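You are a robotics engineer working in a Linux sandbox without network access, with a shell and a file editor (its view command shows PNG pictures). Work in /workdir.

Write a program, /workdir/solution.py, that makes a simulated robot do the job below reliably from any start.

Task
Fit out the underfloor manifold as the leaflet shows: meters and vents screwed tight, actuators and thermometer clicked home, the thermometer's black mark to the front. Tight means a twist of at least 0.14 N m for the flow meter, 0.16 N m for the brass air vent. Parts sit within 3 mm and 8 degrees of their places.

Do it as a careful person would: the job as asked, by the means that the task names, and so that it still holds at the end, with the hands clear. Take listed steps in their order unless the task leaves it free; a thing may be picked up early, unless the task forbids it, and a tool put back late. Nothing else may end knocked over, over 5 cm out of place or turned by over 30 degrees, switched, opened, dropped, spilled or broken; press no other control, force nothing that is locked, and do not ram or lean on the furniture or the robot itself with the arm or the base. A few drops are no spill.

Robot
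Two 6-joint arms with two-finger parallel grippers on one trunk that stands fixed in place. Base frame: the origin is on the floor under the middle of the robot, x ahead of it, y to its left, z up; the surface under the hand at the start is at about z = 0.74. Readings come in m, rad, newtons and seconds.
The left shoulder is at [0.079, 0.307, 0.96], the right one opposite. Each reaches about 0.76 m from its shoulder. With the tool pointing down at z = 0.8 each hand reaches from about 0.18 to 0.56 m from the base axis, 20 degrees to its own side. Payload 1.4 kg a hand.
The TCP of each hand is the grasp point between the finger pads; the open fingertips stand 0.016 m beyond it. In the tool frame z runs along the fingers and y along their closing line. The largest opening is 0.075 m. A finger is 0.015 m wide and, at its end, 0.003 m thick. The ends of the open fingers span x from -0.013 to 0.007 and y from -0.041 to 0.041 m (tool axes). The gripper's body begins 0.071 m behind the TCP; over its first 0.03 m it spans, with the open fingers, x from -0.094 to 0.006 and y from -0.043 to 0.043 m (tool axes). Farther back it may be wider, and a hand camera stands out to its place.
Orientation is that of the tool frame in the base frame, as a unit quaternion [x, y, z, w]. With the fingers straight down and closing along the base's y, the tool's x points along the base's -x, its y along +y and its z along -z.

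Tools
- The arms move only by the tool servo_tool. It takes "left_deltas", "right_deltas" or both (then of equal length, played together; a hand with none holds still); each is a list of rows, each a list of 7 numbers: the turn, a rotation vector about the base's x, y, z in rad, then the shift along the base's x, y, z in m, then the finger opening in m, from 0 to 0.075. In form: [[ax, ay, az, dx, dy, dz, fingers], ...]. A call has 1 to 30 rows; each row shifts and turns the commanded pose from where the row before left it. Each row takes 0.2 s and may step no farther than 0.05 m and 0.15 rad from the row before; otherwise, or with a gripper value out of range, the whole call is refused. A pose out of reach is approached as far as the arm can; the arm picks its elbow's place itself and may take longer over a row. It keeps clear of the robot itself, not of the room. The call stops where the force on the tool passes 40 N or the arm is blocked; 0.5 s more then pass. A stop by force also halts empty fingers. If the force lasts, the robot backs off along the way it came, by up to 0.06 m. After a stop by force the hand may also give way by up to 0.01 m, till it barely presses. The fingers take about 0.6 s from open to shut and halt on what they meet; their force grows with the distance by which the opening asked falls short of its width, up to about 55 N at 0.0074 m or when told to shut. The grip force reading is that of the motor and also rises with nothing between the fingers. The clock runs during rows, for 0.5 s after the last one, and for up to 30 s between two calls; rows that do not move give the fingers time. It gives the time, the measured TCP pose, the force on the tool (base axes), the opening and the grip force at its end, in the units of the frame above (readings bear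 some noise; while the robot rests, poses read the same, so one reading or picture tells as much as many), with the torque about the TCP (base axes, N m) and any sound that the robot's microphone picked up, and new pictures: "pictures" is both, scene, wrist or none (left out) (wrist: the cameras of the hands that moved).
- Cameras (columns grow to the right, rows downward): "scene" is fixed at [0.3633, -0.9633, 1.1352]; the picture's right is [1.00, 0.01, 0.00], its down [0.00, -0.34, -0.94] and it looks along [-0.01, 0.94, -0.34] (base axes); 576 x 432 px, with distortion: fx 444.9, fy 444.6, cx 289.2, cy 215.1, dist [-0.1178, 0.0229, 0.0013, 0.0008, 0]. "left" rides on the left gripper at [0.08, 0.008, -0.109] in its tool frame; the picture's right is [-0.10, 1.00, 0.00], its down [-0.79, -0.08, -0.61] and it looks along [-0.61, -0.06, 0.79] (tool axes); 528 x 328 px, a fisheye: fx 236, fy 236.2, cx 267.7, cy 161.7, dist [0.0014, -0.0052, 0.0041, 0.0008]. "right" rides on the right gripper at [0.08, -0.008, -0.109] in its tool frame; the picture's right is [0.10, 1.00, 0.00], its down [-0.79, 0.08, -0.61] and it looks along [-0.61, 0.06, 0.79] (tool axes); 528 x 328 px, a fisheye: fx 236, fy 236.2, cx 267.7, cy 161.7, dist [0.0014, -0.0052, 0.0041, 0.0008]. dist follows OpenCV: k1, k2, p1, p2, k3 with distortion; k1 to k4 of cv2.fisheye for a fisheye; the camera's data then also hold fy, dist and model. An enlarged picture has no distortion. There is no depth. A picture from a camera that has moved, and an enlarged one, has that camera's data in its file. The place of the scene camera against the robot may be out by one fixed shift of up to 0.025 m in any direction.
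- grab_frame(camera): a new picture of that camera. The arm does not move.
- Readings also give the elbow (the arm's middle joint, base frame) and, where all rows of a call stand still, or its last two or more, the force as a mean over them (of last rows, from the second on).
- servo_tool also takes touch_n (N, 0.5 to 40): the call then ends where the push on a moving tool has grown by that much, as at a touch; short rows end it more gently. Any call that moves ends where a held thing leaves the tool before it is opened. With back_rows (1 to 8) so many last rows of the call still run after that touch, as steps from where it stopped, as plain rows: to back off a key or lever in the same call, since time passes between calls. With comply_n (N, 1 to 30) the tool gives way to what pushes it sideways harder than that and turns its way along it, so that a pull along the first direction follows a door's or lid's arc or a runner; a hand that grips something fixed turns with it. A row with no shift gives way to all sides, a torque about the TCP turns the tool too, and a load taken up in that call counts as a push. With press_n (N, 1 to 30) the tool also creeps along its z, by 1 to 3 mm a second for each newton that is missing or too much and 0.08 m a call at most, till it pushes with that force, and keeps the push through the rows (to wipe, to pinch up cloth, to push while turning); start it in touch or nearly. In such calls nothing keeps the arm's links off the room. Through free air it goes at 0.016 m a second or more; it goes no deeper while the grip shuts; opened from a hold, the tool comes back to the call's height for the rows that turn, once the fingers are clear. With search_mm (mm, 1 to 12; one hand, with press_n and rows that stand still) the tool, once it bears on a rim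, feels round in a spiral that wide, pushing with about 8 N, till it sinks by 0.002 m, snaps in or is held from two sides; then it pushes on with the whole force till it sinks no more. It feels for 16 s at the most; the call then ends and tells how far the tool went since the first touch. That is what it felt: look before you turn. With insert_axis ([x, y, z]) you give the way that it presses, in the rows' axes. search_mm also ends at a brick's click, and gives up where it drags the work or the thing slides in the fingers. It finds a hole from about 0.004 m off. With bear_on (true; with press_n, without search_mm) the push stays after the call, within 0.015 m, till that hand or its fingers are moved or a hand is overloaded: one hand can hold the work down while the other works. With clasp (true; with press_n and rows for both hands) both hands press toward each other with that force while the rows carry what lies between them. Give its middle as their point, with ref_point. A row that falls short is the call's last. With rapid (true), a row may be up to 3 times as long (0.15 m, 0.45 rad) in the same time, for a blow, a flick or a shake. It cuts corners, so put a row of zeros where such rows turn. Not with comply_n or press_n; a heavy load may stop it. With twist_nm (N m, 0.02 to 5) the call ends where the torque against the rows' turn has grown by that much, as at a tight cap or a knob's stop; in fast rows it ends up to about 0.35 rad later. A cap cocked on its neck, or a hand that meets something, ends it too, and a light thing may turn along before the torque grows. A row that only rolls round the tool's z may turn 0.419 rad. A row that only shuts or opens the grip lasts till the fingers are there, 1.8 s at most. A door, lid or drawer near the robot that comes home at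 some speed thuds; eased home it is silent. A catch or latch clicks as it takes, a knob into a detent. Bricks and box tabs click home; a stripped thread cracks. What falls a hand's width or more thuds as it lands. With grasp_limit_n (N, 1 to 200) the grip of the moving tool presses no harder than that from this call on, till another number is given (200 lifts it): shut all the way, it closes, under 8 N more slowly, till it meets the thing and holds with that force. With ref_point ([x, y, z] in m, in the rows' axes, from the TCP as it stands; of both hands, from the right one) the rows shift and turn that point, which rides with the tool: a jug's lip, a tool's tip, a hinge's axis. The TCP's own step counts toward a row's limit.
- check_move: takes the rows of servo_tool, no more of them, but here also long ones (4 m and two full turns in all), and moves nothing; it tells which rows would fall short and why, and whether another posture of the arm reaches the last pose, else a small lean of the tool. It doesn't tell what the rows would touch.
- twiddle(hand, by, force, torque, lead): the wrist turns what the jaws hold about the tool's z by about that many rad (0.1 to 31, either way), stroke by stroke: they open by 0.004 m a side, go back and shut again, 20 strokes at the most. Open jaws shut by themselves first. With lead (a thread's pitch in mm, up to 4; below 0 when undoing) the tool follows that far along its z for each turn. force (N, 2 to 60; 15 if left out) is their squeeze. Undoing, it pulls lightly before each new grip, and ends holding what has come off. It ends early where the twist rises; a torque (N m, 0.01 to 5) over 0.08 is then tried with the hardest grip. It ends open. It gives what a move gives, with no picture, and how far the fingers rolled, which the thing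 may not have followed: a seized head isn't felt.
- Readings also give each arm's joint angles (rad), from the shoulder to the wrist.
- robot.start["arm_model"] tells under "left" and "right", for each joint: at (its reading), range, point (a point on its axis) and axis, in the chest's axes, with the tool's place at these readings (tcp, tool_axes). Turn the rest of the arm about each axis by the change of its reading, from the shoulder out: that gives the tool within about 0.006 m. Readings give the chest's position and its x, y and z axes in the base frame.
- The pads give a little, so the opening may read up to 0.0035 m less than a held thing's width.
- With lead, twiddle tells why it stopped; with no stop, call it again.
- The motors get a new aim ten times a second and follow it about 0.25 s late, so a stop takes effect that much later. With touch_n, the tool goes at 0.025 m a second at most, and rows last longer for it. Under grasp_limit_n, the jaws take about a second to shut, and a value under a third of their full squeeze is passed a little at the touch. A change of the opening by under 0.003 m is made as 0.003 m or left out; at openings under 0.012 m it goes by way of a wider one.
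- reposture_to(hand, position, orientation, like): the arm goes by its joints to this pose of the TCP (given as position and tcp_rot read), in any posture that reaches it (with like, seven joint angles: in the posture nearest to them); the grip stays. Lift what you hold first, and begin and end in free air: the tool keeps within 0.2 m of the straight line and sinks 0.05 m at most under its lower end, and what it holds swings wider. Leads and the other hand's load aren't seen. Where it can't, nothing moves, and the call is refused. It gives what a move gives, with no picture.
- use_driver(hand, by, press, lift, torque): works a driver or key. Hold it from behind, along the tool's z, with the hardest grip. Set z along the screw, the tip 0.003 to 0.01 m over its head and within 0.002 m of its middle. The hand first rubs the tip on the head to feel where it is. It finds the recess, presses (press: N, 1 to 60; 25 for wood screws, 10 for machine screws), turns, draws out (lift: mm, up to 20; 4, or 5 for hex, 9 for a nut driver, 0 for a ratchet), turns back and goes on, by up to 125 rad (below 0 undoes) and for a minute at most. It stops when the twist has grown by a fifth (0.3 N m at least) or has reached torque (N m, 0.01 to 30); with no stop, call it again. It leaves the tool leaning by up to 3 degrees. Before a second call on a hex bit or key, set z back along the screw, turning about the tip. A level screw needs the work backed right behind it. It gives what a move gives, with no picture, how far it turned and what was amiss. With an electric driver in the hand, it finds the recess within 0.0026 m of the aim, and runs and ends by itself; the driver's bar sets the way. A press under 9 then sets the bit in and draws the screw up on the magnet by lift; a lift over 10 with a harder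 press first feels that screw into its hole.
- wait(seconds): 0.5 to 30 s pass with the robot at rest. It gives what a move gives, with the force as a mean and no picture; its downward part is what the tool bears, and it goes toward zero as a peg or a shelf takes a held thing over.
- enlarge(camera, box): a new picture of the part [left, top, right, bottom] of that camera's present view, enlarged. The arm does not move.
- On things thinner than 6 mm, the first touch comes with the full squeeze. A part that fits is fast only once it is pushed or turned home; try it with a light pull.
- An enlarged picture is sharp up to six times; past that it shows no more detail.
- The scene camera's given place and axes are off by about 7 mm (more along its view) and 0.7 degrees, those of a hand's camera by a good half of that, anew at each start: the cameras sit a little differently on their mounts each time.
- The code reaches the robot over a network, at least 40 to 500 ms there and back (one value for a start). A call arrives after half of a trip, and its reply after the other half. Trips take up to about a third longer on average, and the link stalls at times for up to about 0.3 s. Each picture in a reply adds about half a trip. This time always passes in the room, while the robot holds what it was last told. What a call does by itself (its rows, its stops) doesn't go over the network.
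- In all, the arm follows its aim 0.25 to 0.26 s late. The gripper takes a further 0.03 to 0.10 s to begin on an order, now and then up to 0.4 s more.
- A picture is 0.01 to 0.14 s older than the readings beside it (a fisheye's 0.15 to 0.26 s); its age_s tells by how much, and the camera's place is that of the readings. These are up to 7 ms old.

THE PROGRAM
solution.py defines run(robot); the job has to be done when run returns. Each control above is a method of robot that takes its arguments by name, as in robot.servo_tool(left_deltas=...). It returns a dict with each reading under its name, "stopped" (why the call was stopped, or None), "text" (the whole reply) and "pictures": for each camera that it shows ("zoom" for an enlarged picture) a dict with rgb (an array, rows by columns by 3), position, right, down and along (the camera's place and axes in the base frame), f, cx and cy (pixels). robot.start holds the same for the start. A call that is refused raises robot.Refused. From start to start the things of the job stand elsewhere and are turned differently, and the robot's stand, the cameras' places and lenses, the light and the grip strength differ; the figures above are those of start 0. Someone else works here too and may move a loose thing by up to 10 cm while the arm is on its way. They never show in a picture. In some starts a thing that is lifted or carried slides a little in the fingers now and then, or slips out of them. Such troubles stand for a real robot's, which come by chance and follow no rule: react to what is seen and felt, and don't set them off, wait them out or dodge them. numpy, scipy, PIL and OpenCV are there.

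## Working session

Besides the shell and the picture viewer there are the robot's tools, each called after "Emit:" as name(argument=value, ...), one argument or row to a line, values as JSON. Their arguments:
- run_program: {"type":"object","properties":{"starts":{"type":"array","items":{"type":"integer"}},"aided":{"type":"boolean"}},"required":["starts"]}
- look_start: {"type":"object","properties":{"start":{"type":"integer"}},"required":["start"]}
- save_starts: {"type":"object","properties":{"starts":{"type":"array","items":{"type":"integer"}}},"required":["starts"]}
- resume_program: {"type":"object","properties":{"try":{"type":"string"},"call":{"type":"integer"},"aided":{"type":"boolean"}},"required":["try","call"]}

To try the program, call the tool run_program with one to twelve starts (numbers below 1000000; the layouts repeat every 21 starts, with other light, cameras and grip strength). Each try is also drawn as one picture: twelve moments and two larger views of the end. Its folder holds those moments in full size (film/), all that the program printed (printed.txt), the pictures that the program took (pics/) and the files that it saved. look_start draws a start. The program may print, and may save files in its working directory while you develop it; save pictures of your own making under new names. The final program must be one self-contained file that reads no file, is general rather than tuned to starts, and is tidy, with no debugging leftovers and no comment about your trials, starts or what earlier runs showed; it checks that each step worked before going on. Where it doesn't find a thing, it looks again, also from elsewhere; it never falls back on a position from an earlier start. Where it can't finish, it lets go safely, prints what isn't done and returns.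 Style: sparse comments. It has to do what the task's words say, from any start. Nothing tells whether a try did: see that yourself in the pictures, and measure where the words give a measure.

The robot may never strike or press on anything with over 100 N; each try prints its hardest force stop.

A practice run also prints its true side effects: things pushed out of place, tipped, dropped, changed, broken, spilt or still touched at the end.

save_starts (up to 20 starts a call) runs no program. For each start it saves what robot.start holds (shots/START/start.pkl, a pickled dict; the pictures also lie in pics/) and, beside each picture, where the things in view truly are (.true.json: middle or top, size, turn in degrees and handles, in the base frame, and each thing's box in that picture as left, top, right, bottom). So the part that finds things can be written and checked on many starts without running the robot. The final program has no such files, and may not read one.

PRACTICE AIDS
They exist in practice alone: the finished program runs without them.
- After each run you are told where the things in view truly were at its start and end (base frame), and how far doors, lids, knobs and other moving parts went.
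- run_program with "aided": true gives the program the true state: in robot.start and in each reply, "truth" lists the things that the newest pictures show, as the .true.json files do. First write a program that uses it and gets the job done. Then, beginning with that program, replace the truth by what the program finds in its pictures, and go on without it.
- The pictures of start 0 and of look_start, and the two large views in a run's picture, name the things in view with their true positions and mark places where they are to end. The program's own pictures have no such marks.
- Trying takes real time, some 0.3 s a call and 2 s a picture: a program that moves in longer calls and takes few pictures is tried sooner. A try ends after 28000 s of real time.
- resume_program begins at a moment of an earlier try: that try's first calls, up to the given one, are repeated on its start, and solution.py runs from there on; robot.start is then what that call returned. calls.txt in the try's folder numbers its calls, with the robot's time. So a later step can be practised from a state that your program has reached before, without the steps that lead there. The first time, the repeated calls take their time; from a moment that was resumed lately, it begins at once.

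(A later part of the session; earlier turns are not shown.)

Emit:
run_program(
  starts=[2,3,5,11,12,16],
  aided=true,
)

```text
start 2: the program ran to its end; ended at 114 s after 72 calls; force stops 0; side effects: none; picture: runs/010_start2/film.png
truly, at the start (base frame, m): underfloor manifold middle [0.572, 0.009, 0.8], turned -91.0 degrees; red locking collar middle [0.346, -0.181, 0.749], turned 156.0 degrees; red locking collar middle [0.343, 0.079, 0.749], turned -13.0 degrees; red locking collar middle [0.356, -0.064, 0.749], turned 64.0 degrees; grey adapter ring middle [0.586, -0.414, 0.747], turned 112.0 degrees; grey adapter ring middle [0.414, -0.119, 0.747], turned 101.0 degrees; grey adapter ring middle [0.407, 0.056, 0.747], turned 130.0 degrees; grey adapter ring middle [0.414, -0.479, 0.747], turned 92.0 degrees; flow meter middle [0.409, 0.416, 0.787], turned -96.0 degrees; flow meter middle [0.468, 0.41, 0.787], turned -96.0 degrees; flow meter middle [0.403, 0.361, 0.787], turned -96.0 degrees; flow meter middle [0.463, 0.355, 0.787], turned -96.0 degrees; brass air vent middle [0.403, 0.303, 0.784], turned -96.0 degrees; brass air vent middle [0.472, 0.296, 0.784], turned -96.0 degrees; dial thermometer middle [0.545, 0.367, 0.761], turned -96.0 degrees; white actuator middle [0.569, -0.271, 0.759], turned 82.0 degrees
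truly, at the end (base frame, m): underfloor manifold middle [0.572, 0.009, 0.8], turned -91.0 degrees; red locking collar middle [0.769, 0.235, 0.749], turned 177.0 degrees; red locking collar middle [0.346, -0.181, 0.749], turned 156.0 degrees; red locking collar middle [0.343, 0.079, 0.749], turned -13.0 degrees; red locking collar middle [0.356, -0.064, 0.749], turned 64.0 degrees; grey adapter ring middle [0.586, -0.414, 0.747], turned 112.0 degrees; grey adapter ring middle [0.414, -0.119, 0.747], turned 101.0 degrees; grey adapter ring middle [0.407, 0.056, 0.747], turned 130.0 degrees; grey adapter ring middle [0.414, -0.479, 0.747], turned 92.0 degrees; flow meter middle [0.409, 0.416, 0.787], turned -96.0 degrees; flow meter middle [0.468, 0.41, 0.787], turned -96.0 degrees; flow meter middle [0.403, 0.361, 0.787], turned -96.0 degrees; flow meter middle [0.463, 0.355, 0.787], turned -96.0 degrees; brass air vent middle [0.403, 0.303, 0.784], turned -96.0 degrees; brass air vent middle [0.472, 0.296, 0.784], turned -96.0 degrees; dial thermometer middle [0.545, 0.367, 0.761], turned -96.0 degrees

start 3: the program ran to its end; ended at 56 s after 42 calls; force stops 0; side effects: none; picture: runs/010_start3/film.png
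truly, at the start (base frame, m): underfloor manifold middle [0.494, 0.077, 0.8], turned -94.0 degrees; red locking collar middle [0.262, 0.199, 0.749], turned 17.0 degrees; red locking collar middle [0.289, -0.091, 0.749], turned -67.0 degrees; red locking collar middle [0.316, 0.072, 0.749], turned -144.0 degrees; red locking collar middle [0.336, 0.21, 0.749], turned 166.0 degrees; grey adapter ring middle [0.312, -0.39, 0.747], turned 171.0 degrees; grey adapter ring middle [0.327, -0.032, 0.747], turned -102.0 degrees; grey adapter ring middle [0.464, -0.312, 0.747], turned -46.0 degrees; grey adapter ring middle [0.568, -0.387, 0.747], turned -91.0 degrees; flow meter middle [0.27, 0.465, 0.787], turned -55.0 degrees; flow meter middle [0.32, 0.5, 0.787], turned -55.0 degrees; flow meter middle [0.302, 0.42, 0.787], turned -55.0 degrees; flow meter middle [0.351, 0.455, 0.787], turned -55.0 degrees; brass air vent middle [0.339, 0.376, 0.784], turned -55.0 degrees; brass air vent middle [0.397, 0.416, 0.784], turned -55.0 degrees; dial thermometer middle [0.405, 0.517, 0.761], turned -55.0 degrees
truly, at the end (base frame, m): underfloor manifold middle [0.494, 0.077, 0.8], turned -94.0 degrees; red locking collar middle [0.262, 0.199, 0.749], turned 17.0 degrees; red locking collar middle [0.289, -0.091, 0.749], turned -67.0 degrees; red locking collar middle [0.316, 0.072, 0.749], turned -144.0 degrees; red locking collar middle [0.336, 0.21, 0.749], turned 166.0 degrees; grey adapter ring middle [0.312, -0.39, 0.747], turned 171.0 degrees; grey adapter ring middle [0.327, -0.032, 0.747], turned -102.0 degrees; grey adapter ring middle [0.464, -0.312, 0.747], turned -46.0 degrees; grey adapter ring middle [0.568, -0.387, 0.747], turned -91.0 degrees; flow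 meter middle [0.27, 0.465, 0.787], turned -55.0 degrees; flow meter middle [0.32, 0.5, 0.787], turned -55.0 degrees; flow meter middle [0.302, 0.42, 0.787], turned -55.0 degrees; flow meter middle [0.351, 0.455, 0.787], turned -55.0 degrees; brass air vent middle [0.339, 0.376, 0.784], turned -55.0 degrees; brass air vent middle [0.397, 0.416, 0.784], turned -55.0 degrees; dial thermometer middle [0.405, 0.517, 0.761], turned -55.0 degrees

start 5: the program ran to its end; ended at 92 s after 54 calls; force stops 0; side effects: none; picture: runs/010_start5/film.png
truly, at the start (base frame, m): underfloor manifold middle [0.505, -0.01, 0.8], turned -88.0 degrees; red locking collar middle [0.355, 0.065, 0.749], turned 34.0 degrees; red locking collar middle [0.299, 0.112, 0.749], turned 147.0 degrees; red locking collar middle [0.321, -0.065, 0.749], turned -49.0 degrees; grey adapter ring middle [0.692, -0.282, 0.747], turned 2.0 degrees; grey adapter ring middle [0.52, -0.423, 0.747], turned 93.0 degrees; grey adapter ring middle [0.384, -0.384, 0.747], turned 79.0 degrees; grey adapter ring middle [0.367, -0.321, 0.747], turned 53.0 degrees; flow meter middle [0.447, 0.368, 0.787], turned -79.0 degrees; flow meter middle [0.506, 0.379, 0.787], turned -79.0 degrees; flow meter middle [0.458, 0.314, 0.787], turned -79.0 degrees; flow meter middle [0.516, 0.326, 0.787], turned -79.0 degrees; brass air vent middle [0.474, 0.258, 0.784], turned -79.0 degrees; brass air vent middle [0.542, 0.272, 0.784], turned -79.0 degrees; dial thermometer middle [0.591, 0.361, 0.761], turned -79.0 degrees; white actuator middle [0.516, -0.301, 0.759], turned -102.0 degrees
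truly, at the end (base frame, m): underfloor manifold middle [0.505, -0.01, 0.8], turned -88.0 degrees; red locking collar middle [0.355, 0.065, 0.749], turned 34.0 degrees; red locking collar middle [0.299, 0.112, 0.749], turned 147.0 degrees; red locking collar middle [0.321, -0.065, 0.749], turned -49.0 degrees; grey adapter ring middle [0.692, -0.282, 0.747], turned 2.0 degrees; grey adapter ring middle [0.52, -0.423, 0.747], turned 93.0 degrees; grey adapter ring middle [0.384, -0.384, 0.747], turned 79.0 degrees; grey adapter ring middle [0.367, -0.321, 0.747], turned 53.0 degrees; flow meter middle [0.447, 0.368, 0.787], turned -79.0 degrees; flow meter middle [0.506, 0.379, 0.787], turned -79.0 degrees; flow meter middle [0.458, 0.314, 0.787], turned -79.0 degrees; flow meter middle [0.516, 0.326, 0.787], turned -79.0 degrees; brass air vent middle [0.474, 0.258, 0.784], turned -79.0 degrees; brass air vent middle [0.542, 0.272, 0.784], turned -79.0 degrees; dial thermometer middle [0.591, 0.361, 0.761], turned -79.0 degrees; white actuator middle [0.516, -0.301, 0.759], turned -102.0 degrees

start 11: the program ran to its end; ended at 67 s after 53 calls; force stops 0; side effects: none; picture: runs/010_start11/film.png
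truly, at the start (base frame, m): underfloor manifold middle [0.549, 0.007, 0.8], turned -97.0 degrees; red locking collar middle [0.295, 0.024, 0.749], turned 129.0 degrees; red locking collar middle [0.292, 0.152, 0.749], turned -163.0 degrees; red locking collar middle [0.342, -0.051, 0.749], turned -63.0 degrees; red locking collar middle [0.347, 0.142, 0.749], turned -17.0 degrees; grey adapter ring middle [0.367, 0.012, 0.747], turned -45.0 degrees; grey adapter ring middle [0.389, -0.184, 0.747], turned 113.0 degrees; grey adapter ring middle [0.658, -0.445, 0.747], turned -158.0 degrees; grey adapter ring middle [0.309, -0.416, 0.747], turned 121.0 degrees; flow meter middle [0.41, 0.446, 0.787], turned -97.0 degrees; flow meter middle [0.469, 0.439, 0.787], turned -97.0 degrees; flow meter middle [0.403, 0.392, 0.787], turned -97.0 degrees; flow meter middle [0.463, 0.384, 0.787], turned -97.0 degrees; brass air vent middle [0.401, 0.333, 0.784], turned -97.0 degrees; brass air vent middle [0.47, 0.325, 0.784], turned -97.0 degrees; dial thermometer middle [0.544, 0.394, 0.761], turned -97.0 degrees
truly, at the end (base frame, m): underfloor manifold middle [0.549, 0.007, 0.8], turned -97.0 degrees; red locking collar middle [0.295, 0.024, 0.749], turned 129.0 degrees; red locking collar middle [0.292, 0.152, 0.749], turned -163.0 degrees; red locking collar middle [0.342, -0.051, 0.749], turned -63.0 degrees; red locking collar middle [0.347, 0.142, 0.749], turned -17.0 degrees; grey adapter ring middle [0.367, 0.012, 0.747], turned -45.0 degrees; grey adapter ring middle [0.389, -0.184, 0.747], turned 113.0 degrees; grey adapter ring middle [0.658, -0.445, 0.747], turned -158.0 degrees; grey adapter ring middle [0.309, -0.416, 0.747], turned 121.0 degrees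; flow meter middle [0.41, 0.446, 0.787], turned -97.0 degrees; flow meter middle [0.469, 0.439, 0.787], turned -97.0 degrees; flow meter middle [0.403, 0.392, 0.787], turned -97.0 degrees; flow meter middle [0.463, 0.384, 0.787], turned -97.0 degrees; brass air vent middle [0.401, 0.333, 0.784], turned -97.0 degrees; brass air vent middle [0.47, 0.325, 0.784], turned -97.0 degrees; dial thermometer middle [0.544, 0.394, 0.761], turned -97.0 degrees

start 12: the program ran to its end; ended at 68 s after 41 calls; force stops 0; side effects: none; picture: runs/010_start12/film.png
truly, at the start (base frame, m): underfloor manifold middle [0.537, 0.111, 0.8], turned -84.0 degrees; red locking collar middle [0.327, 0.255, 0.749], turned -33.0 degrees; red locking collar middle [0.346, 0.08, 0.749], turned 72.0 degrees; red locking collar middle [0.353, -0.271, 0.749], turned 92.0 degrees; red locking collar middle [0.281, 0.032, 0.749], turned -111.0 degrees; grey adapter ring middle [0.601, -0.268, 0.747], turned 153.0 degrees; grey adapter ring middle [0.461, -0.335, 0.747], turned -179.0 degrees; grey adapter ring middle [0.376, 0.191, 0.747], turned 91.0 degrees; grey adapter ring middle [0.349, -0.039, 0.747], turned 165.0 degrees; flow meter middle [0.411, 0.495, 0.787], turned -65.0 degrees; flow meter middle [0.465, 0.52, 0.787], turned -65.0 degrees; flow meter middle [0.434, 0.445, 0.787], turned -65.0 degrees; flow meter middle [0.489, 0.47, 0.787], turned -65.0 degrees; brass air vent middle [0.464, 0.394, 0.784], turned -65.0 degrees; brass air vent middle [0.527, 0.424, 0.784], turned -65.0 degrees; dial thermometer middle [0.553, 0.522, 0.761], turned -65.0 degrees
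truly, at the end (base frame, m): underfloor manifold middle [0.537, 0.111, 0.8], turned -84.0 degrees; red locking collar middle [0.327, 0.255, 0.749], turned -33.0 degrees; red locking collar middle [0.346, 0.08, 0.749], turned 72.0 degrees; red locking collar middle [0.353, -0.271, 0.749], turned 92.0 degrees; red locking collar middle [0.281, 0.032, 0.749], turned -111.0 degrees; grey adapter ring middle [0.601, -0.268, 0.747], turned 153.0 degrees; grey adapter ring middle [0.461, -0.335, 0.747], turned -179.0 degrees; grey adapter ring middle [0.376, 0.191, 0.747], turned 91.0 degrees; grey adapter ring middle [0.349, -0.039, 0.747], turned 165.0 degrees; flow meter middle [0.411, 0.495, 0.787], turned -65.0 degrees; flow meter middle [0.465, 0.52, 0.787], turned -65.0 degrees; flow meter middle [0.434, 0.445, 0.787], turned -65.0 degrees; flow meter middle [0.489, 0.47, 0.787], turned -65.0 degrees; brass air vent middle [0.464, 0.394, 0.784], turned -65.0 degrees; brass air vent middle [0.527, 0.424, 0.784], turned -65.0 degrees; dial thermometer middle [0.553, 0.522, 0.761], turned -65.0 degrees

start 16: the program ran to its end; ended at 90 s after 59 calls; force stops 0; side effects: none; picture: runs/010_start16/film.png
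truly, at the start (base frame, m): underfloor manifold middle [0.505, 0.123, 0.8], turned -90.0 degrees; red locking collar middle [0.646, 0.177, 0.749], turned 24.0 degrees; red locking collar middle [0.648, 0.038, 0.749], turned -67.0 degrees; red locking collar middle [0.379, -0.188, 0.749], turned 124.0 degrees; red locking collar middle [0.299, -0.044, 0.749], turned 96.0 degrees; grey adapter ring middle [0.333, 0.228, 0.747], turned -49.0 degrees; grey adapter ring middle [0.628, -0.25, 0.747], turned 12.0 degrees; grey adapter ring middle [0.335, -0.32, 0.747], turned 19.0 degrees; grey adapter ring middle [0.359, -0.122, 0.747], turned 140.0 degrees; flow meter middle [0.321, 0.512, 0.787], turned -77.0 degrees; flow meter middle [0.379, 0.525, 0.787], turned -77.0 degrees; flow meter middle [0.333, 0.458, 0.787], turned -77.0 degrees; flow meter middle [0.391, 0.472, 0.787], turned -77.0 degrees; brass air vent middle [0.35, 0.403, 0.784], turned -77.0 degrees; brass air vent middle [0.418, 0.418, 0.784], turned -77.0 degrees; dial thermometer middle [0.465, 0.509, 0.761], turned -77.0 degrees
truly, at the end (base frame, m): underfloor manifold middle [0.505, 0.123, 0.8], turned -90.0 degrees; red locking collar middle [0.646, 0.177, 0.749], turned 24.0 degrees; red locking collar middle [0.648, 0.038, 0.749], turned -67.0 degrees; red locking collar middle [0.379, -0.188, 0.749], turned 124.0 degrees; red locking collar middle [0.299, -0.044, 0.749], turned 96.0 degrees; grey adapter ring middle [0.333, 0.228, 0.747], turned -49.0 degrees; grey adapter ring middle [0.628, -0.25, 0.747], turned 12.0 degrees; grey adapter ring middle [0.335, -0.32, 0.747], turned 19.0 degrees; grey adapter ring middle [0.359, -0.122, 0.747], turned 140.0 degrees; flow meter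 middle [0.321, 0.512, 0.787], turned -77.0 degrees; flow meter middle [0.379, 0.525, 0.787], turned -77.0 degrees; flow meter middle [0.333, 0.458, 0.787], turned -77.0 degrees; flow meter middle [0.391, 0.472, 0.787], turned -77.0 degrees; brass air vent middle [0.35, 0.403, 0.784], turned -77.0 degrees; brass air vent middle [0.418, 0.418, 0.784], turned -77.0 degrees; dial thermometer middle [0.465, 0.509, 0.761], turned -77.0 degrees
```

```bash
cd /workdir && ls src dev && wc -l src/* dev/*.py && for s in 2 3 5 11 12 16; do echo == $s; grep -E "FOUND|MISSING|Traceback|^!| ! " runs/010_start$s/dev.txt | cut -c1-150 | head -40; done
```

```text
dev:
D.pkl
F.pkl
base0.py
bun.py
ds.py
e1.py
e2.py
e3.py
hooks.py
kin0.py
ld.py
mk.sh
mont.py
t.py
t2.py
t3.py
tail.py
trk.py
x0.py

src:
10_geometry.py
20_shapes.py
30_vision.py
35_finding.py
40_calibration.py
45_bench.py
50_arm.py
60_worker.py
   142 src/10_geometry.py
   329 src/20_shapes.py
   241 src/30_vision.py
    77 src/35_finding.py
   114 src/40_calibration.py
    91 src/45_bench.py
   190 src/50_arm.py
   184 src/60_worker.py
    79 dev/base0.py
    18 dev/bun.py
     6 dev/ds.py
    49 dev/e1.py
    22 dev/e2.py
    14 dev/e3.py
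    66 dev/hooks.py
    27 dev/kin0.py
     7 dev/ld.py
    18 dev/mont.py
    29 dev/t.py
    40 dev/t2.py
    21 dev/t3.py
     6 dev/tail.py
   111 dev/trk.py
   101 dev/x0.py
  1982 total
== 2
[72] FOUND ven:26 ven:27 met:8 met:9 met:8 met:8 ven:6 ven:8 the:8 col:5 col:5 col:5 actL@[690.0, -349.0] act@[640.0, -256.0] rin:10 rin:7 actL:9 rin:
== 3
[42] FOUND actL@[626.0, -237.0] rinL@[819.0, -391.0] ven:30 met:4 met:4 met:5 met:4 ven:5 ven:5 the:5 col:9 col:7 col:6 col:6 act@[377.0, -246.0] act@
== 5
[54] FOUND act@[595.0, -256.0] rin:5 rinL@[752.0, -185.0] ven:26 met:30 met:29 met:28 met:27 met:5 met:6 met:5 met:5 ven:5 ven:6 the:6 col:4 col:5 act
== 11
[53] FOUND ven:23 ven:24 met:6 met:6 met:7 met:7 ven:7 ven:7 the:7 col:10 col:9 col:8 col:8 actL@[494.0, -371.0] rin:12 rin:9 act@[649.0, -273.0] act@
== 12
[41] FOUND act@[605.0, -196.0] met:8 met:9 met:9 met:9 ven:9 ven:10 the:10 col:10 col:14 col:11 col:11 act@[350.0, -188.0] act@[432.0, -261.0] actL@[5
== 16
[59] FOUND met:5 met:4 met:4 met:5 ven:5 ven:4 the:5 col:4 actL@[428.0, -301.0] act@[511.0, -228.0] act@[660.0, -58.0] rin:7 actL@[597.0, -333.0] rin:
```

```bash
cd /workdir && cat src/10_geometry.py src/20_shapes.py
```

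```text
"""Fits out the underfloor manifold: meters, vents, collars, thermometer, rings, actuators."""
import itertools
from dataclasses import dataclass
from functools import cached_property

import cv2
import numpy as np
from scipy.spatial.transform import Rotation

MM = 0.001
DEG = np.pi / 180
TABLE = 0.74
X, Y, Z = np.eye(3)


# ---------------------------------------------------------------- poses

def rot(vector):
    return Rotation.from_rotvec(vector).as_matrix()


def unrot(matrix):
    return Rotation.from_matrix(matrix).as_rotvec()


def about(axis, angle):
    return rot(np.multiply.outer(angle, axis))


def norm(v):
    return np.linalg.norm(v, axis=-1)


def unit(v):
    return v / np.maximum(norm(v), 1e-12)[..., None]


def wrap(angle):
    return (angle + np.pi) % (2 * np.pi) - np.pi


def heading(v):
    return np.arctan2(v[..., 1], v[..., 0])


def pose(p=(0, 0, 0), R=np.eye(3)):
    p = np.asarray(p, float)
    T = np.zeros(np.broadcast_shapes(p.shape[:-1], R.shape[:-2]) + (4, 4))
    T[..., :3, :3], T[..., :3, 3], T[..., 3, 3] = R, p, 1
    return T


def inv(T):
    return np.linalg.inv(T)


def carry(T, points):
    """Points given in the frame T (or in each of many), in the outer frame."""
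    points = np.asarray(points, float)
    if points.ndim == 1:
        return T[..., :3, :3] @ points + T[..., :3, 3]
    return points @ np.swapaxes(T[..., :3, :3], -1, -2) + T[..., None, :3, 3]


def shifted(T, by):
    return pose(T[..., :3, 3] + by, T[..., :3, :3])


def swung(T, vector, centre):
    R = rot(vector)
    return pose(centre - R @ centre, R) @ T


def nudged(T, twist):
    return pose(T[..., :3, 3] + twist[..., 3:], rot(twist[..., :3]) @ T[..., :3, :3])


def twist_between(A, B):
    return np.r_[unrot(B[:3, :3] @ A[:3, :3].T), B[:3, 3] - A[:3, 3]]


def line(A, B, step, turn=0.13):
    twist = twist_between(A, B)
    n = max(1, int(np.ceil(max(norm(twist[:3]) / turn, norm(twist[3:]) / step))))
    return nudged(A, np.outer(np.arange(1, n + 1) / n, twist))


def grid(*axes):
    return np.stack(np.meshgrid(*axes, indexing="ij"), -1).reshape(-1, len(axes))


def span(half, step):
    n = int(round(half / step))
    return np.arange(-n, n + 1) * step


def circle(radius, count):
    angles = np.arange(count) * 2 * np.pi / count
    return radius * np.c_[np.cos(angles), np.sin(angles), 0 * angles]


def attitude(yaw, lean):
    """Tool axes with a level closing line, the fingers leaning from straight down toward yaw."""
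    return about(Z, yaw) @ about(Y, np.pi - lean)


# ---------------------------------------------------------------- arm kinematics

JOINT_LOW = np.array([-2.5, -1.535, 0.4, -1.535, -1.535, -2.059])
JOINT_HIGH = np.array([2.5, 2.059, 3.054, 1.535, 1.535, 2.059])
UPPER_ARM, FOREARM, ELBOW_BEND = 0.264, np.hypot(0.245, 0.06), np.arctan2(0.06, 0.245)
LINKS = np.array([[0.02, 0, 0], [0, 0, UPPER_ARM], [-0.06, 0, 0.245], [0, 0, 0.074], [0, 0, 0], [0.044, 0, 0.1663]])
JOINT_AXES = np.array([Z, Y, Y, Y, -X, Z])


def forward(base, q):
    """The tool's pose, and a point and the axis of each joint."""
    p, R, points, axes = base + np.zeros(q.shape[:-1] + (3,)), np.eye(3), [], []
    for i in range(6):
        R = R @ about(JOINT_AXES[i], q[..., i])
        points.append(p)
        axes.append(R @ JOINT_AXES[i])
        p = p + R @ LINKS[i]
    return pose(p, R), np.stack(points, -2), np.stack(axes, -2)


def inverse(base, T):
    """Joint angles for tool poses, and how much farther the arm could stretch."""
    wrist = carry(T, -LINKS[5]) - base
    swing = heading(wrist)
    R = about(Z, -swing) @ T[..., :3, :3]
    pitch = np.arctan2(R[..., 0, 2], R[..., 2, 2]) % (2 * np.pi)
    side = np.arcsin(np.clip(R[..., 1, 2], -1, 1))
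    out = norm(wrist[..., :2]) - LINKS[0, 0] - LINKS[3, 2] * np.sin(pitch)
    up = wrist[..., 2] - LINKS[3, 2] * np.cos(pitch)
    length = np.hypot(out, up)
    bend = np.arccos(np.clip((length ** 2 - UPPER_ARM ** 2 - FOREARM ** 2) / (2 * UPPER_ARM * FOREARM), -1, 1))
    shoulder = np.arctan2(out, up) - np.arctan2(FOREARM * np.sin(bend), UPPER_ARM + FOREARM * np.cos(bend))
    elbow = bend + ELBOW_BEND
    roll = heading((about(X, side) @ about(Y, -pitch) @ R)[..., 0])
    q = np.stack([swing, shoulder, elbow, pitch - shoulder - elbow, side, roll], -1)
    return q, UPPER_ARM + FOREARM - length


# ---------------------------------------------------------------- shapes (measures in mm)

class Shape:
    """Solids for hiding and collision, edges for fitting, and coloured surface points.

    tilts are the angles of its axis at which it can rest, holds the heights at which it can be gripped.
    """

    def __init__(self, name, tint=None, tilts=(0,), holds=()):
        self.name, self.tint, self.tilts, self.holds = name, tint, np.array(tilts) * DEG, np.array(holds) * MM
        self.cylinders, self.boxes, self.barrels = np.zeros((0, 5)), np.zeros((0, 6)), np.zeros((0, 4))
        self.edges, self.skin, self.tints = np.zeros((0, 7)), np.zeros((0, 3)), np.zeros(0, str)
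        self.middle, self.size = np.zeros(3), 0

    def ring(self, r, z, x=0, y=0, stripe=False, count=None):
        count = count or max(24, int(3 * r))
        a = np.arange(count) * 2 * np.pi / count
        out, along = np.c_[np.cos(a), np.sin(a), 0 * a], np.c_[-np.sin(a), np.cos(a), 0 * a]
        self.edges = np.r_[self.edges, np.c_[(r * out + (x, y, z)) * MM, along * r * a[1] * MM, 0 * a + stripe]]

    def outline(self, corners, step=8, closed=True):
        corners = np.array(corners, float)
        for a, b in zip(corners, np.roll(corners, -1, 0)[:None if closed else -1]):
            n = max(2, int(norm(b - a) / step))
            points = a + np.outer((np.arange(n) + 0.5) / n, b - a)
            self.edges = np.r_[self.edges, np.c_[points * MM, np.tile((b - a) / n * MM, (n, 1)), np.zeros(n)]]

    def rectangle(self, x0, x1, y0, y1, z, step=8):
        self.outline([(x0, y0, z), (x1, y0, z), (x1, y1, z), (x0, y1, z)], step)

    def paint(self, tint, points):
        self.skin, self.tints = np.r_[self.skin, np.array(points) * MM], np.r_[self.tints, [tint] * len(points)]

    def paint_round(self, tint, r, z, x=0, y=0, count=12):
        a = np.arange(count) * 2 * np.pi / count
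        self.paint(tint, np.c_[x + r * np.cos(a), y + r * np.sin(a), z + 0 * a])

    def cylinder(self, r, z0, z1, x=0, y=0, sides=0):
        self.cylinders = np.r_[self.cylinders, [np.array([x, y, z0, z1, r]) * MM]]
        for z in np.linspace(z0 + 1.2, z1 - 1.2, sides):
            self.barrels = np.r_[self.barrels, [np.array([x, y, z, r]) * MM]]

    def box(self, x0, x1, y0, y1, z0, z1):
        self.boxes = np.r_[self.boxes, [np.array([x0, y0, z0, x1, y1, z1]) * MM]]

    def include(self, other, offset):
        x, y, z = offset
        self.cylinders = np.r_[self.cylinders, other.cylinders + (x, y, z, z, 0)]
        self.barrels = np.r_[self.barrels, other.barrels + (x, y, z, 0)]
        self.edges = np.r_[self.edges, other.edges + (x, y, z, 0, 0, 0, 0)]
        self.skin, self.tints = np.r_[self.skin, other.skin[::3] + (x, y, z)], np.r_[self.tints, other.tints[::3]]

    def finish(self):
        c = self.cylinders
        self.low = np.r_[self.boxes[:, :3], np.c_[c[:, :2] - c[:, 4:], c[:, 2]]].min(0)
        self.high = np.r_[self.boxes[:, 3:], np.c_[c[:, :2] + c[:, 4:], c[:, 3]]].max(0)
        self.middle, self.size = (self.low + self.high) / 2, norm(self.high - self.low) / 2
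        self.radius, self.height = self.high[0], self.high[2]
        return self

    def resting(self, tilt, yaw):
        """Its pose on a floor at z = 0, its middle over the origin."""
        R, c = about(Z, yaw) @ about(Y, tilt), self.cylinders
        lowest = (c[:, 2:4] * np.cos(tilt) - c[:, 4:] * np.sin(tilt)).min() if tilt else 0
        return pose((*-(R @ self.middle)[:2], -lowest), R)

    def edges_from(self, eye):
        """Rows of point, tangent step and stripe flag, with the outlines of round sides as seen from eye."""
        b, rows = self.barrels, [self.edges]
        to_eye = eye[:2] - b[:, :2]
        for side in (1, -1):
            a = heading(to_eye) + side * np.arccos(np.minimum(1, b[:, 3] / norm(to_eye)))
            points = b[:, :3] + b[:, 3:] * np.c_[np.cos(a), np.sin(a), 0 * a]
            rows.append(np.c_[points, np.tile([0, 0, 2 * MM, 0], (len(b), 1))])
        return np.vstack(rows)

    def hides(self, points, eye, grow):
        o, d = points[:, None], (eye - points)[:, None] + 1e-12
        a, b = (self.boxes[:, :3] - grow - o) / d, (self.boxes[:, 3:] + grow - o) / d
        hidden = (np.maximum(np.minimum(a, b).max(2), 0) < np.minimum(np.maximum(a, b).min(2), 1)).any(1)
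        c = self.cylinders
        off = o[..., :2] - c[:, :2]
        square, mixed = (d[..., :2] ** 2).sum(2), (off * d[..., :2]).sum(2)
        root = np.sqrt(np.maximum(mixed ** 2 - square * ((off ** 2).sum(2) - (c[:, 4] + grow) ** 2), 0))
        a, b = (c[:, 2] - grow - o[..., 2]) / d[..., 2], (c[:, 3] + grow - o[..., 2]) / d[..., 2]
        enter = np.maximum(np.maximum((-mixed - root) / square, np.minimum(a, b)), 0)
        leave = np.minimum(np.minimum((-mixed + root) / square, np.maximum(a, b)), 1)
        return hidden | (enter < leave).any(1)

    def distance(self, points):
        best = np.full(len(points), np.inf)
        for b in self.boxes:
            over = np.maximum(b[:3] - points, points - b[3:])
            best = np.minimum(best, norm(np.maximum(over, 0)) + np.minimum(over.max(1), 0))
        for x, y, z0, z1, r in self.cylinders:
            out, over = np.hypot(points[:, 0] - x, points[:, 1] - y) - r, np.maximum(z0 - points[:, 2], points[:, 2] - z1)
            best = np.minimum(best, np.hypot(np.maximum(out, 0), np.maximum(over, 0)) + np.minimum(np.maximum(out, over), 0))
        return best


LOOPS = (-82.5, -27.5, 27.5, 82.5)


def manifold_shape():
    s = Shape("manifold", "brown")

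    def port(x, y, foot, top, r, bore):
        for radius, z in ((r - 0.2, top), (bore, top), (r - 0.35, foot + 0.5)):
            s.ring(radius, z, x, y, count=24)
        s.cylinder(r - 0.35, foot, top, x, y, sides=3)
        s.paint_round("brass", r - 2, top, x, y, 3)

    for x in LOOPS:
        port(x, 48, 100, 110, 12, 6.5)
        s.ring(10.4, 103.2, x, -48, count=24)
        s.cylinder(10.35, 84.5, 103.2, x, -48, sides=5)
        s.cylinder(16, 75, 84.5, x, -48)
        s.cylinder(1.5, 103, 106.5, x, -48)
        s.paint_round("brass", 6, 104, x, -48, 4)
        s.paint("white", [(x - 27.5, 48, 100), (x + 29, -48, 75)])
    port(-138, 48, 100, 120, 8, 3.4)
    s.box(-210, 210, -95, 95, 0, 17.9)
    s.rectangle(-210, 210, -95, 95, 18)
    s.rectangle(-85.2, 85.2, -89.9, -75.8, 18)
    s.paint("white", [(x, -83, 18) for x in (-80, 20, 80)] + [(x, -48, 75) for x in (-150, -130, -110)])
    s.paint("brown", grid((-190, -160, 150, 170, 195), (-82, 0, 82), [18]))
    for x in (-115, 115):
        s.rectangle(x - 12, x + 12, -88, 88, 20.6)
    for y, top, tint in ((48, 100, "red"), (-48, 75, "blue")):
        port(146.1, y, top, top + 10, 14, 8.1)
        s.box(-203, 178, y - 17, y + 17, top - 34, top)
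        s.box(-188, -178, y - 23, y + 23, top, top + 20)
        s.paint(tint, [(-182.5, y + dy, top + 20) for dy in (-12, 0, 12)])
        for x in (-115, 115):
            s.box(x - 11, x + 11, y - 19, y + 19, 20, top - 30)
        for x in LOOPS:
            s.cylinder(10, top - 52, top - 30, x, y)
    return s.finish()


def rack_shape(load=()):
    s = Shape("rack", "pine")
    s.box(-85, 85, -105, 105, 0, 20)
    s.rectangle(-85, 85, -105, 105, 20)
    s.paint("pine", grid((-72, -28, 30, 74), (-94, -45, 28, 94), [20]))
    for shape, offset in load:
        s.include(shape, offset)
    return s.finish()


def meter_shape():
    s = Shape("flow meter", "brass", (0, 95), (18,))
    s.cylinder(6, 0, 8, sides=2)
    s.cylinder(11.73, 8, 23, sides=6)
    s.cylinder(7, 23, 62, sides=14)
    s.cylinder(4.2, 62, 66)
    for r, z in ((11.73, 8), (11.73, 23), (10.73, 24), (7, 24), (4.5, 66)):
        s.ring(r, z)
    for k in range(5):
        s.ring(7.18, 32.35 + 7 * k, stripe=True)
    s.paint_round("brass", 12, 15)
    s.paint_round("brass", 9.5, 24)
    s.paint_round("white", 7.2, 43)
    s.paint_round("white", 7.2, 58)
    return s.finish()


def vent_shape():
    s = Shape("air vent", "brass", (0, 90), (39,))
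    s.cylinder(7.5, 0, 8, sides=2)
    s.cylinder(10.5, 8, 18)
    s.cylinder(14.94, 18, 47.5, sides=12)
    s.cylinder(13, 47, 50.7)
    s.cylinder(5, 51, 59, sides=4)
    s.cylinder(4, 59, 60)
    for r, z in ((6, 0), (14.94, 18), (13.42, 50.95), (5, 50.95), (5, 59), (4.2, 60)):
        s.ring(r, z)
    for z in (22, 32, 42):
        s.paint_round("brass", 15, z)
    s.paint_round("grey", 2, 60, count=4)
    return s.finish()


def thermometer_shape():
    s = Shape("thermometer", "white", (50, 90, 180), (26,))
    s.cylinder(3, 0, 20, sides=6)
    s.cylinder(19.94, 20, 32.1, sides=5)
    s.cylinder(18.5, 32, 33)
    for r, z in ((19.94, 20), (19.94, 32.1), (18.88, 33)):
        s.ring(r, z)
    s.rectangle(-5, 5, -12.78, -8.5, 33.25, step=1)
    for r in (13.57, 16.6):
        s.outline([(r * np.cos(a), r * np.sin(a), 33.25) for a in np.linspace(-25, 205, 24) * DEG], closed=False)
    s.paint_round("white", 6, 33)
    s.paint("red", [(15 * np.cos(a), 15 * np.sin(a), 33) for a in np.array([-10, 30, 70]) * DEG])
    s.paint("blue", [(-15 * np.cos(a), 15 * np.sin(a), 33) for a in np.array([-10, 30, 70]) * DEG])
    return s.finish()


def sleeve_shape(name, tint, r, bore, height):
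    s = Shape(name, tint, (0, 90), (10.5, 13))
    s.cylinder(r, 0, height, sides=6)
    for z in (0.1, height - 0.1):
        s.ring(r, z)
        s.ring(bore, z)
    for radius, z in (((r + bore) / 2, 0), (r, height / 2), ((r + bore) / 2, height)):
        s.paint_round(tint, radius, z)
    return s.finish()


def actuator_shape():
    s = Shape("actuator", "white", (0, 93), (24, 32))
    s.cylinder(20, 0, 40, sides=14)
    s.cylinder(17.5, 40, 44)
    s.cylinder(11, 44, 50)
    s.cylinder(10, 50, 51)
    for r, z in ((19.95, 0), (12.2, 0), (18, 44), (11, 46), (10.05, 51)):
        s.ring(r, z)
    s.ring(20.2, 12.5, stripe=True)
    for r, z in ((16, 0), (20, 5), (20, 22), (20, 35), (15, 45)):
        s.paint_round("white", r, z)
    s.paint_round("blue", 6, 51)
    s.paint_round("blue", 11, 48.5)
    return s.finish()


def block_shape(*sides):
    s = Shape("block")
    s.box(*sides)
    return s.finish()


MANIFOLD, RACK = manifold_shape(), rack_shape()
STAND, BARS = block_shape(-100, 175, -440, 440, 790, 860), block_shape(-205, 180, -65, 65, 0, 110)
METER, VENT, THERMOMETER, ACTUATOR = meter_shape(), vent_shape(), thermometer_shape(), actuator_shape()
COLLAR = sleeve_shape("locking collar", "red", 13.15, 8.4, 18)
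RING = sleeve_shape("adapter ring", "grey", 17.46, 11.1, 15)
RACK_HOLES = list(zip([METER] * 4 + [VENT] * 2 + [THERMOMETER], MM * np.array(
    [(-55, -75, 14), (-55, -15, 14), (0, -75, 14), (0, -15, 14), (58, -70, 14), (58, 0, 14), (-20, 65, 4)])))
NEEDED = {COLLAR: 4, ACTUATOR: 4, RING: 4, VENT: 2, METER: 4, THERMOMETER: 1}

# Sections of a finger along the tool's z: its back edge and its thickness.
FINGER = np.array([(16, -7, 3.2), (9, -14, 4.5), (2, -21, 5.8), (-6, -30, 7.3), (-14, -38, 10), (-23, -48, 14),
                   (-33, -61, 20), (-44, -100, 31), (-58, -100, 33)])


def sheet(a, b, c, d, step):
    """Points over the four-cornered patch between the lines ab and cd."""
    a, b, c, d = np.array([a, b, c, d], float)
    rows = int(max(norm(c - a), norm(d - b)) / step) + 2
    return np.vstack([np.linspace(p, q, int(norm(q - p) / step) + 2)
                      for p, q in zip(np.linspace(a, c, rows), np.linspace(b, d, rows))])


def finger_cloud():
    sections = [[(6, 0, z), (6, thick, z), ((6 + back) / 2, thick, z), (back, thick if z < -40 else thick / 2, z), (back, 0, z)]
                for z, back, thick in FINGER]
    return np.unique(np.vstack([sheet(p[i - 1], p[i], q[i - 1], q[i], 7 if p[0][2] > -10 else 11).round(1)
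                                for p, q in zip(sections, sections[1:]) for i in range(5)]), axis=0) * MM


def palm_cloud():
    angles = np.arange(12) * np.pi / 6
    motors = [(-44 + 33 * np.cos(a), 33 * np.sin(a), z) for a in angles for z in range(-100, -280, -22)]
    return np.vstack([grid(np.linspace(-94, 6, 9), span(48, 12), [-60]), grid((-94, -44, 6), span(48, 16), (-75, -90)),
                      motors, grid(range(0, 80, 10), (-10, 10), [-120]), grid((72, 90, 108), (-20, 0, 20), (-104, -140))]) * MM


FINGER_CLOUD, PALM_CLOUD = finger_cloud(), palm_cloud()
PINCH = np.array([-1, 0, 9]) * MM


def hand_cloud(gap):
    finger = FINGER_CLOUD + (0, gap / 2, 0)
    return np.vstack([finger, finger * (1, -1, 1), PALM_CLOUD])


# A finger's outline as its camera sees it: outer edge, tip and inner edge.
FINGER_OUTLINE = ([(2.8, 18.2, -34.6), (2.8, 7.8, -9.3), (2.8, 3.6, 14.5)], [(4.4, 0.4, 16), (4.4, 1.8, 16)],
                  [(-10.3, -0.27, 15), (-21.4, 0.05, 4.9), (-45.7, 2.2, -17.9)])


def fingertip_shape(gap):
    s = Shape("fingertips")
    for side, edge in itertools.product((1, -1), FINGER_OUTLINE):
        s.outline(np.add(edge, (0, gap / MM / 2, 0)) * (1, side, 1), step=0.3 if len(edge) == 2 else 1, closed=False)
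    return s


class Body:
    def __init__(self, shape, where):
        self.shape, self.pose = shape, where
        self.holder, self.offset, self.mishaps = None, None, 0

    def attach(self, holder):
        self.holder, self.offset = holder, inv(holder.pose) @ self.pose

    @property
    def middle(self):
        return carry(self.pose, self.shape.middle)

    @property
    def upright(self):
        return self.pose[2, 2] > 0.9

    def covers(self, points, margin=0):
        return (np.abs(carry(inv(self.pose), points)[..., :2]) < self.shape.high[:2] + margin).all(-1)

    def bounds(self, margin):
        corners = carry(self.pose, grid(*zip(self.shape.low, self.shape.high)))
        return corners.min(0) - margin, corners.max(0) + margin

    def hides(self, points, eye, grow):
        to_middle, rays = self.middle - eye, unit(points - eye)
        near = norm(np.cross(rays, to_middle)) < self.shape.size + 3 * MM
        hidden, local = np.zeros(len(points), bool), inv(self.pose)
        if near.any():
            hidden[near] = self.shape.hides(carry(local, points[near]), carry(local, eye), grow)
        return hidden

    def distance(self, points, within):
        """Distance of points from the body; beyond `within` it is only a lower bound."""
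        local = carry(inv(self.pose), points)
        result = np.maximum(self.shape.low - local, local - self.shape.high).max(-1)
        near = result < within
        result[near] = self.shape.distance(local[near])
        return result
```

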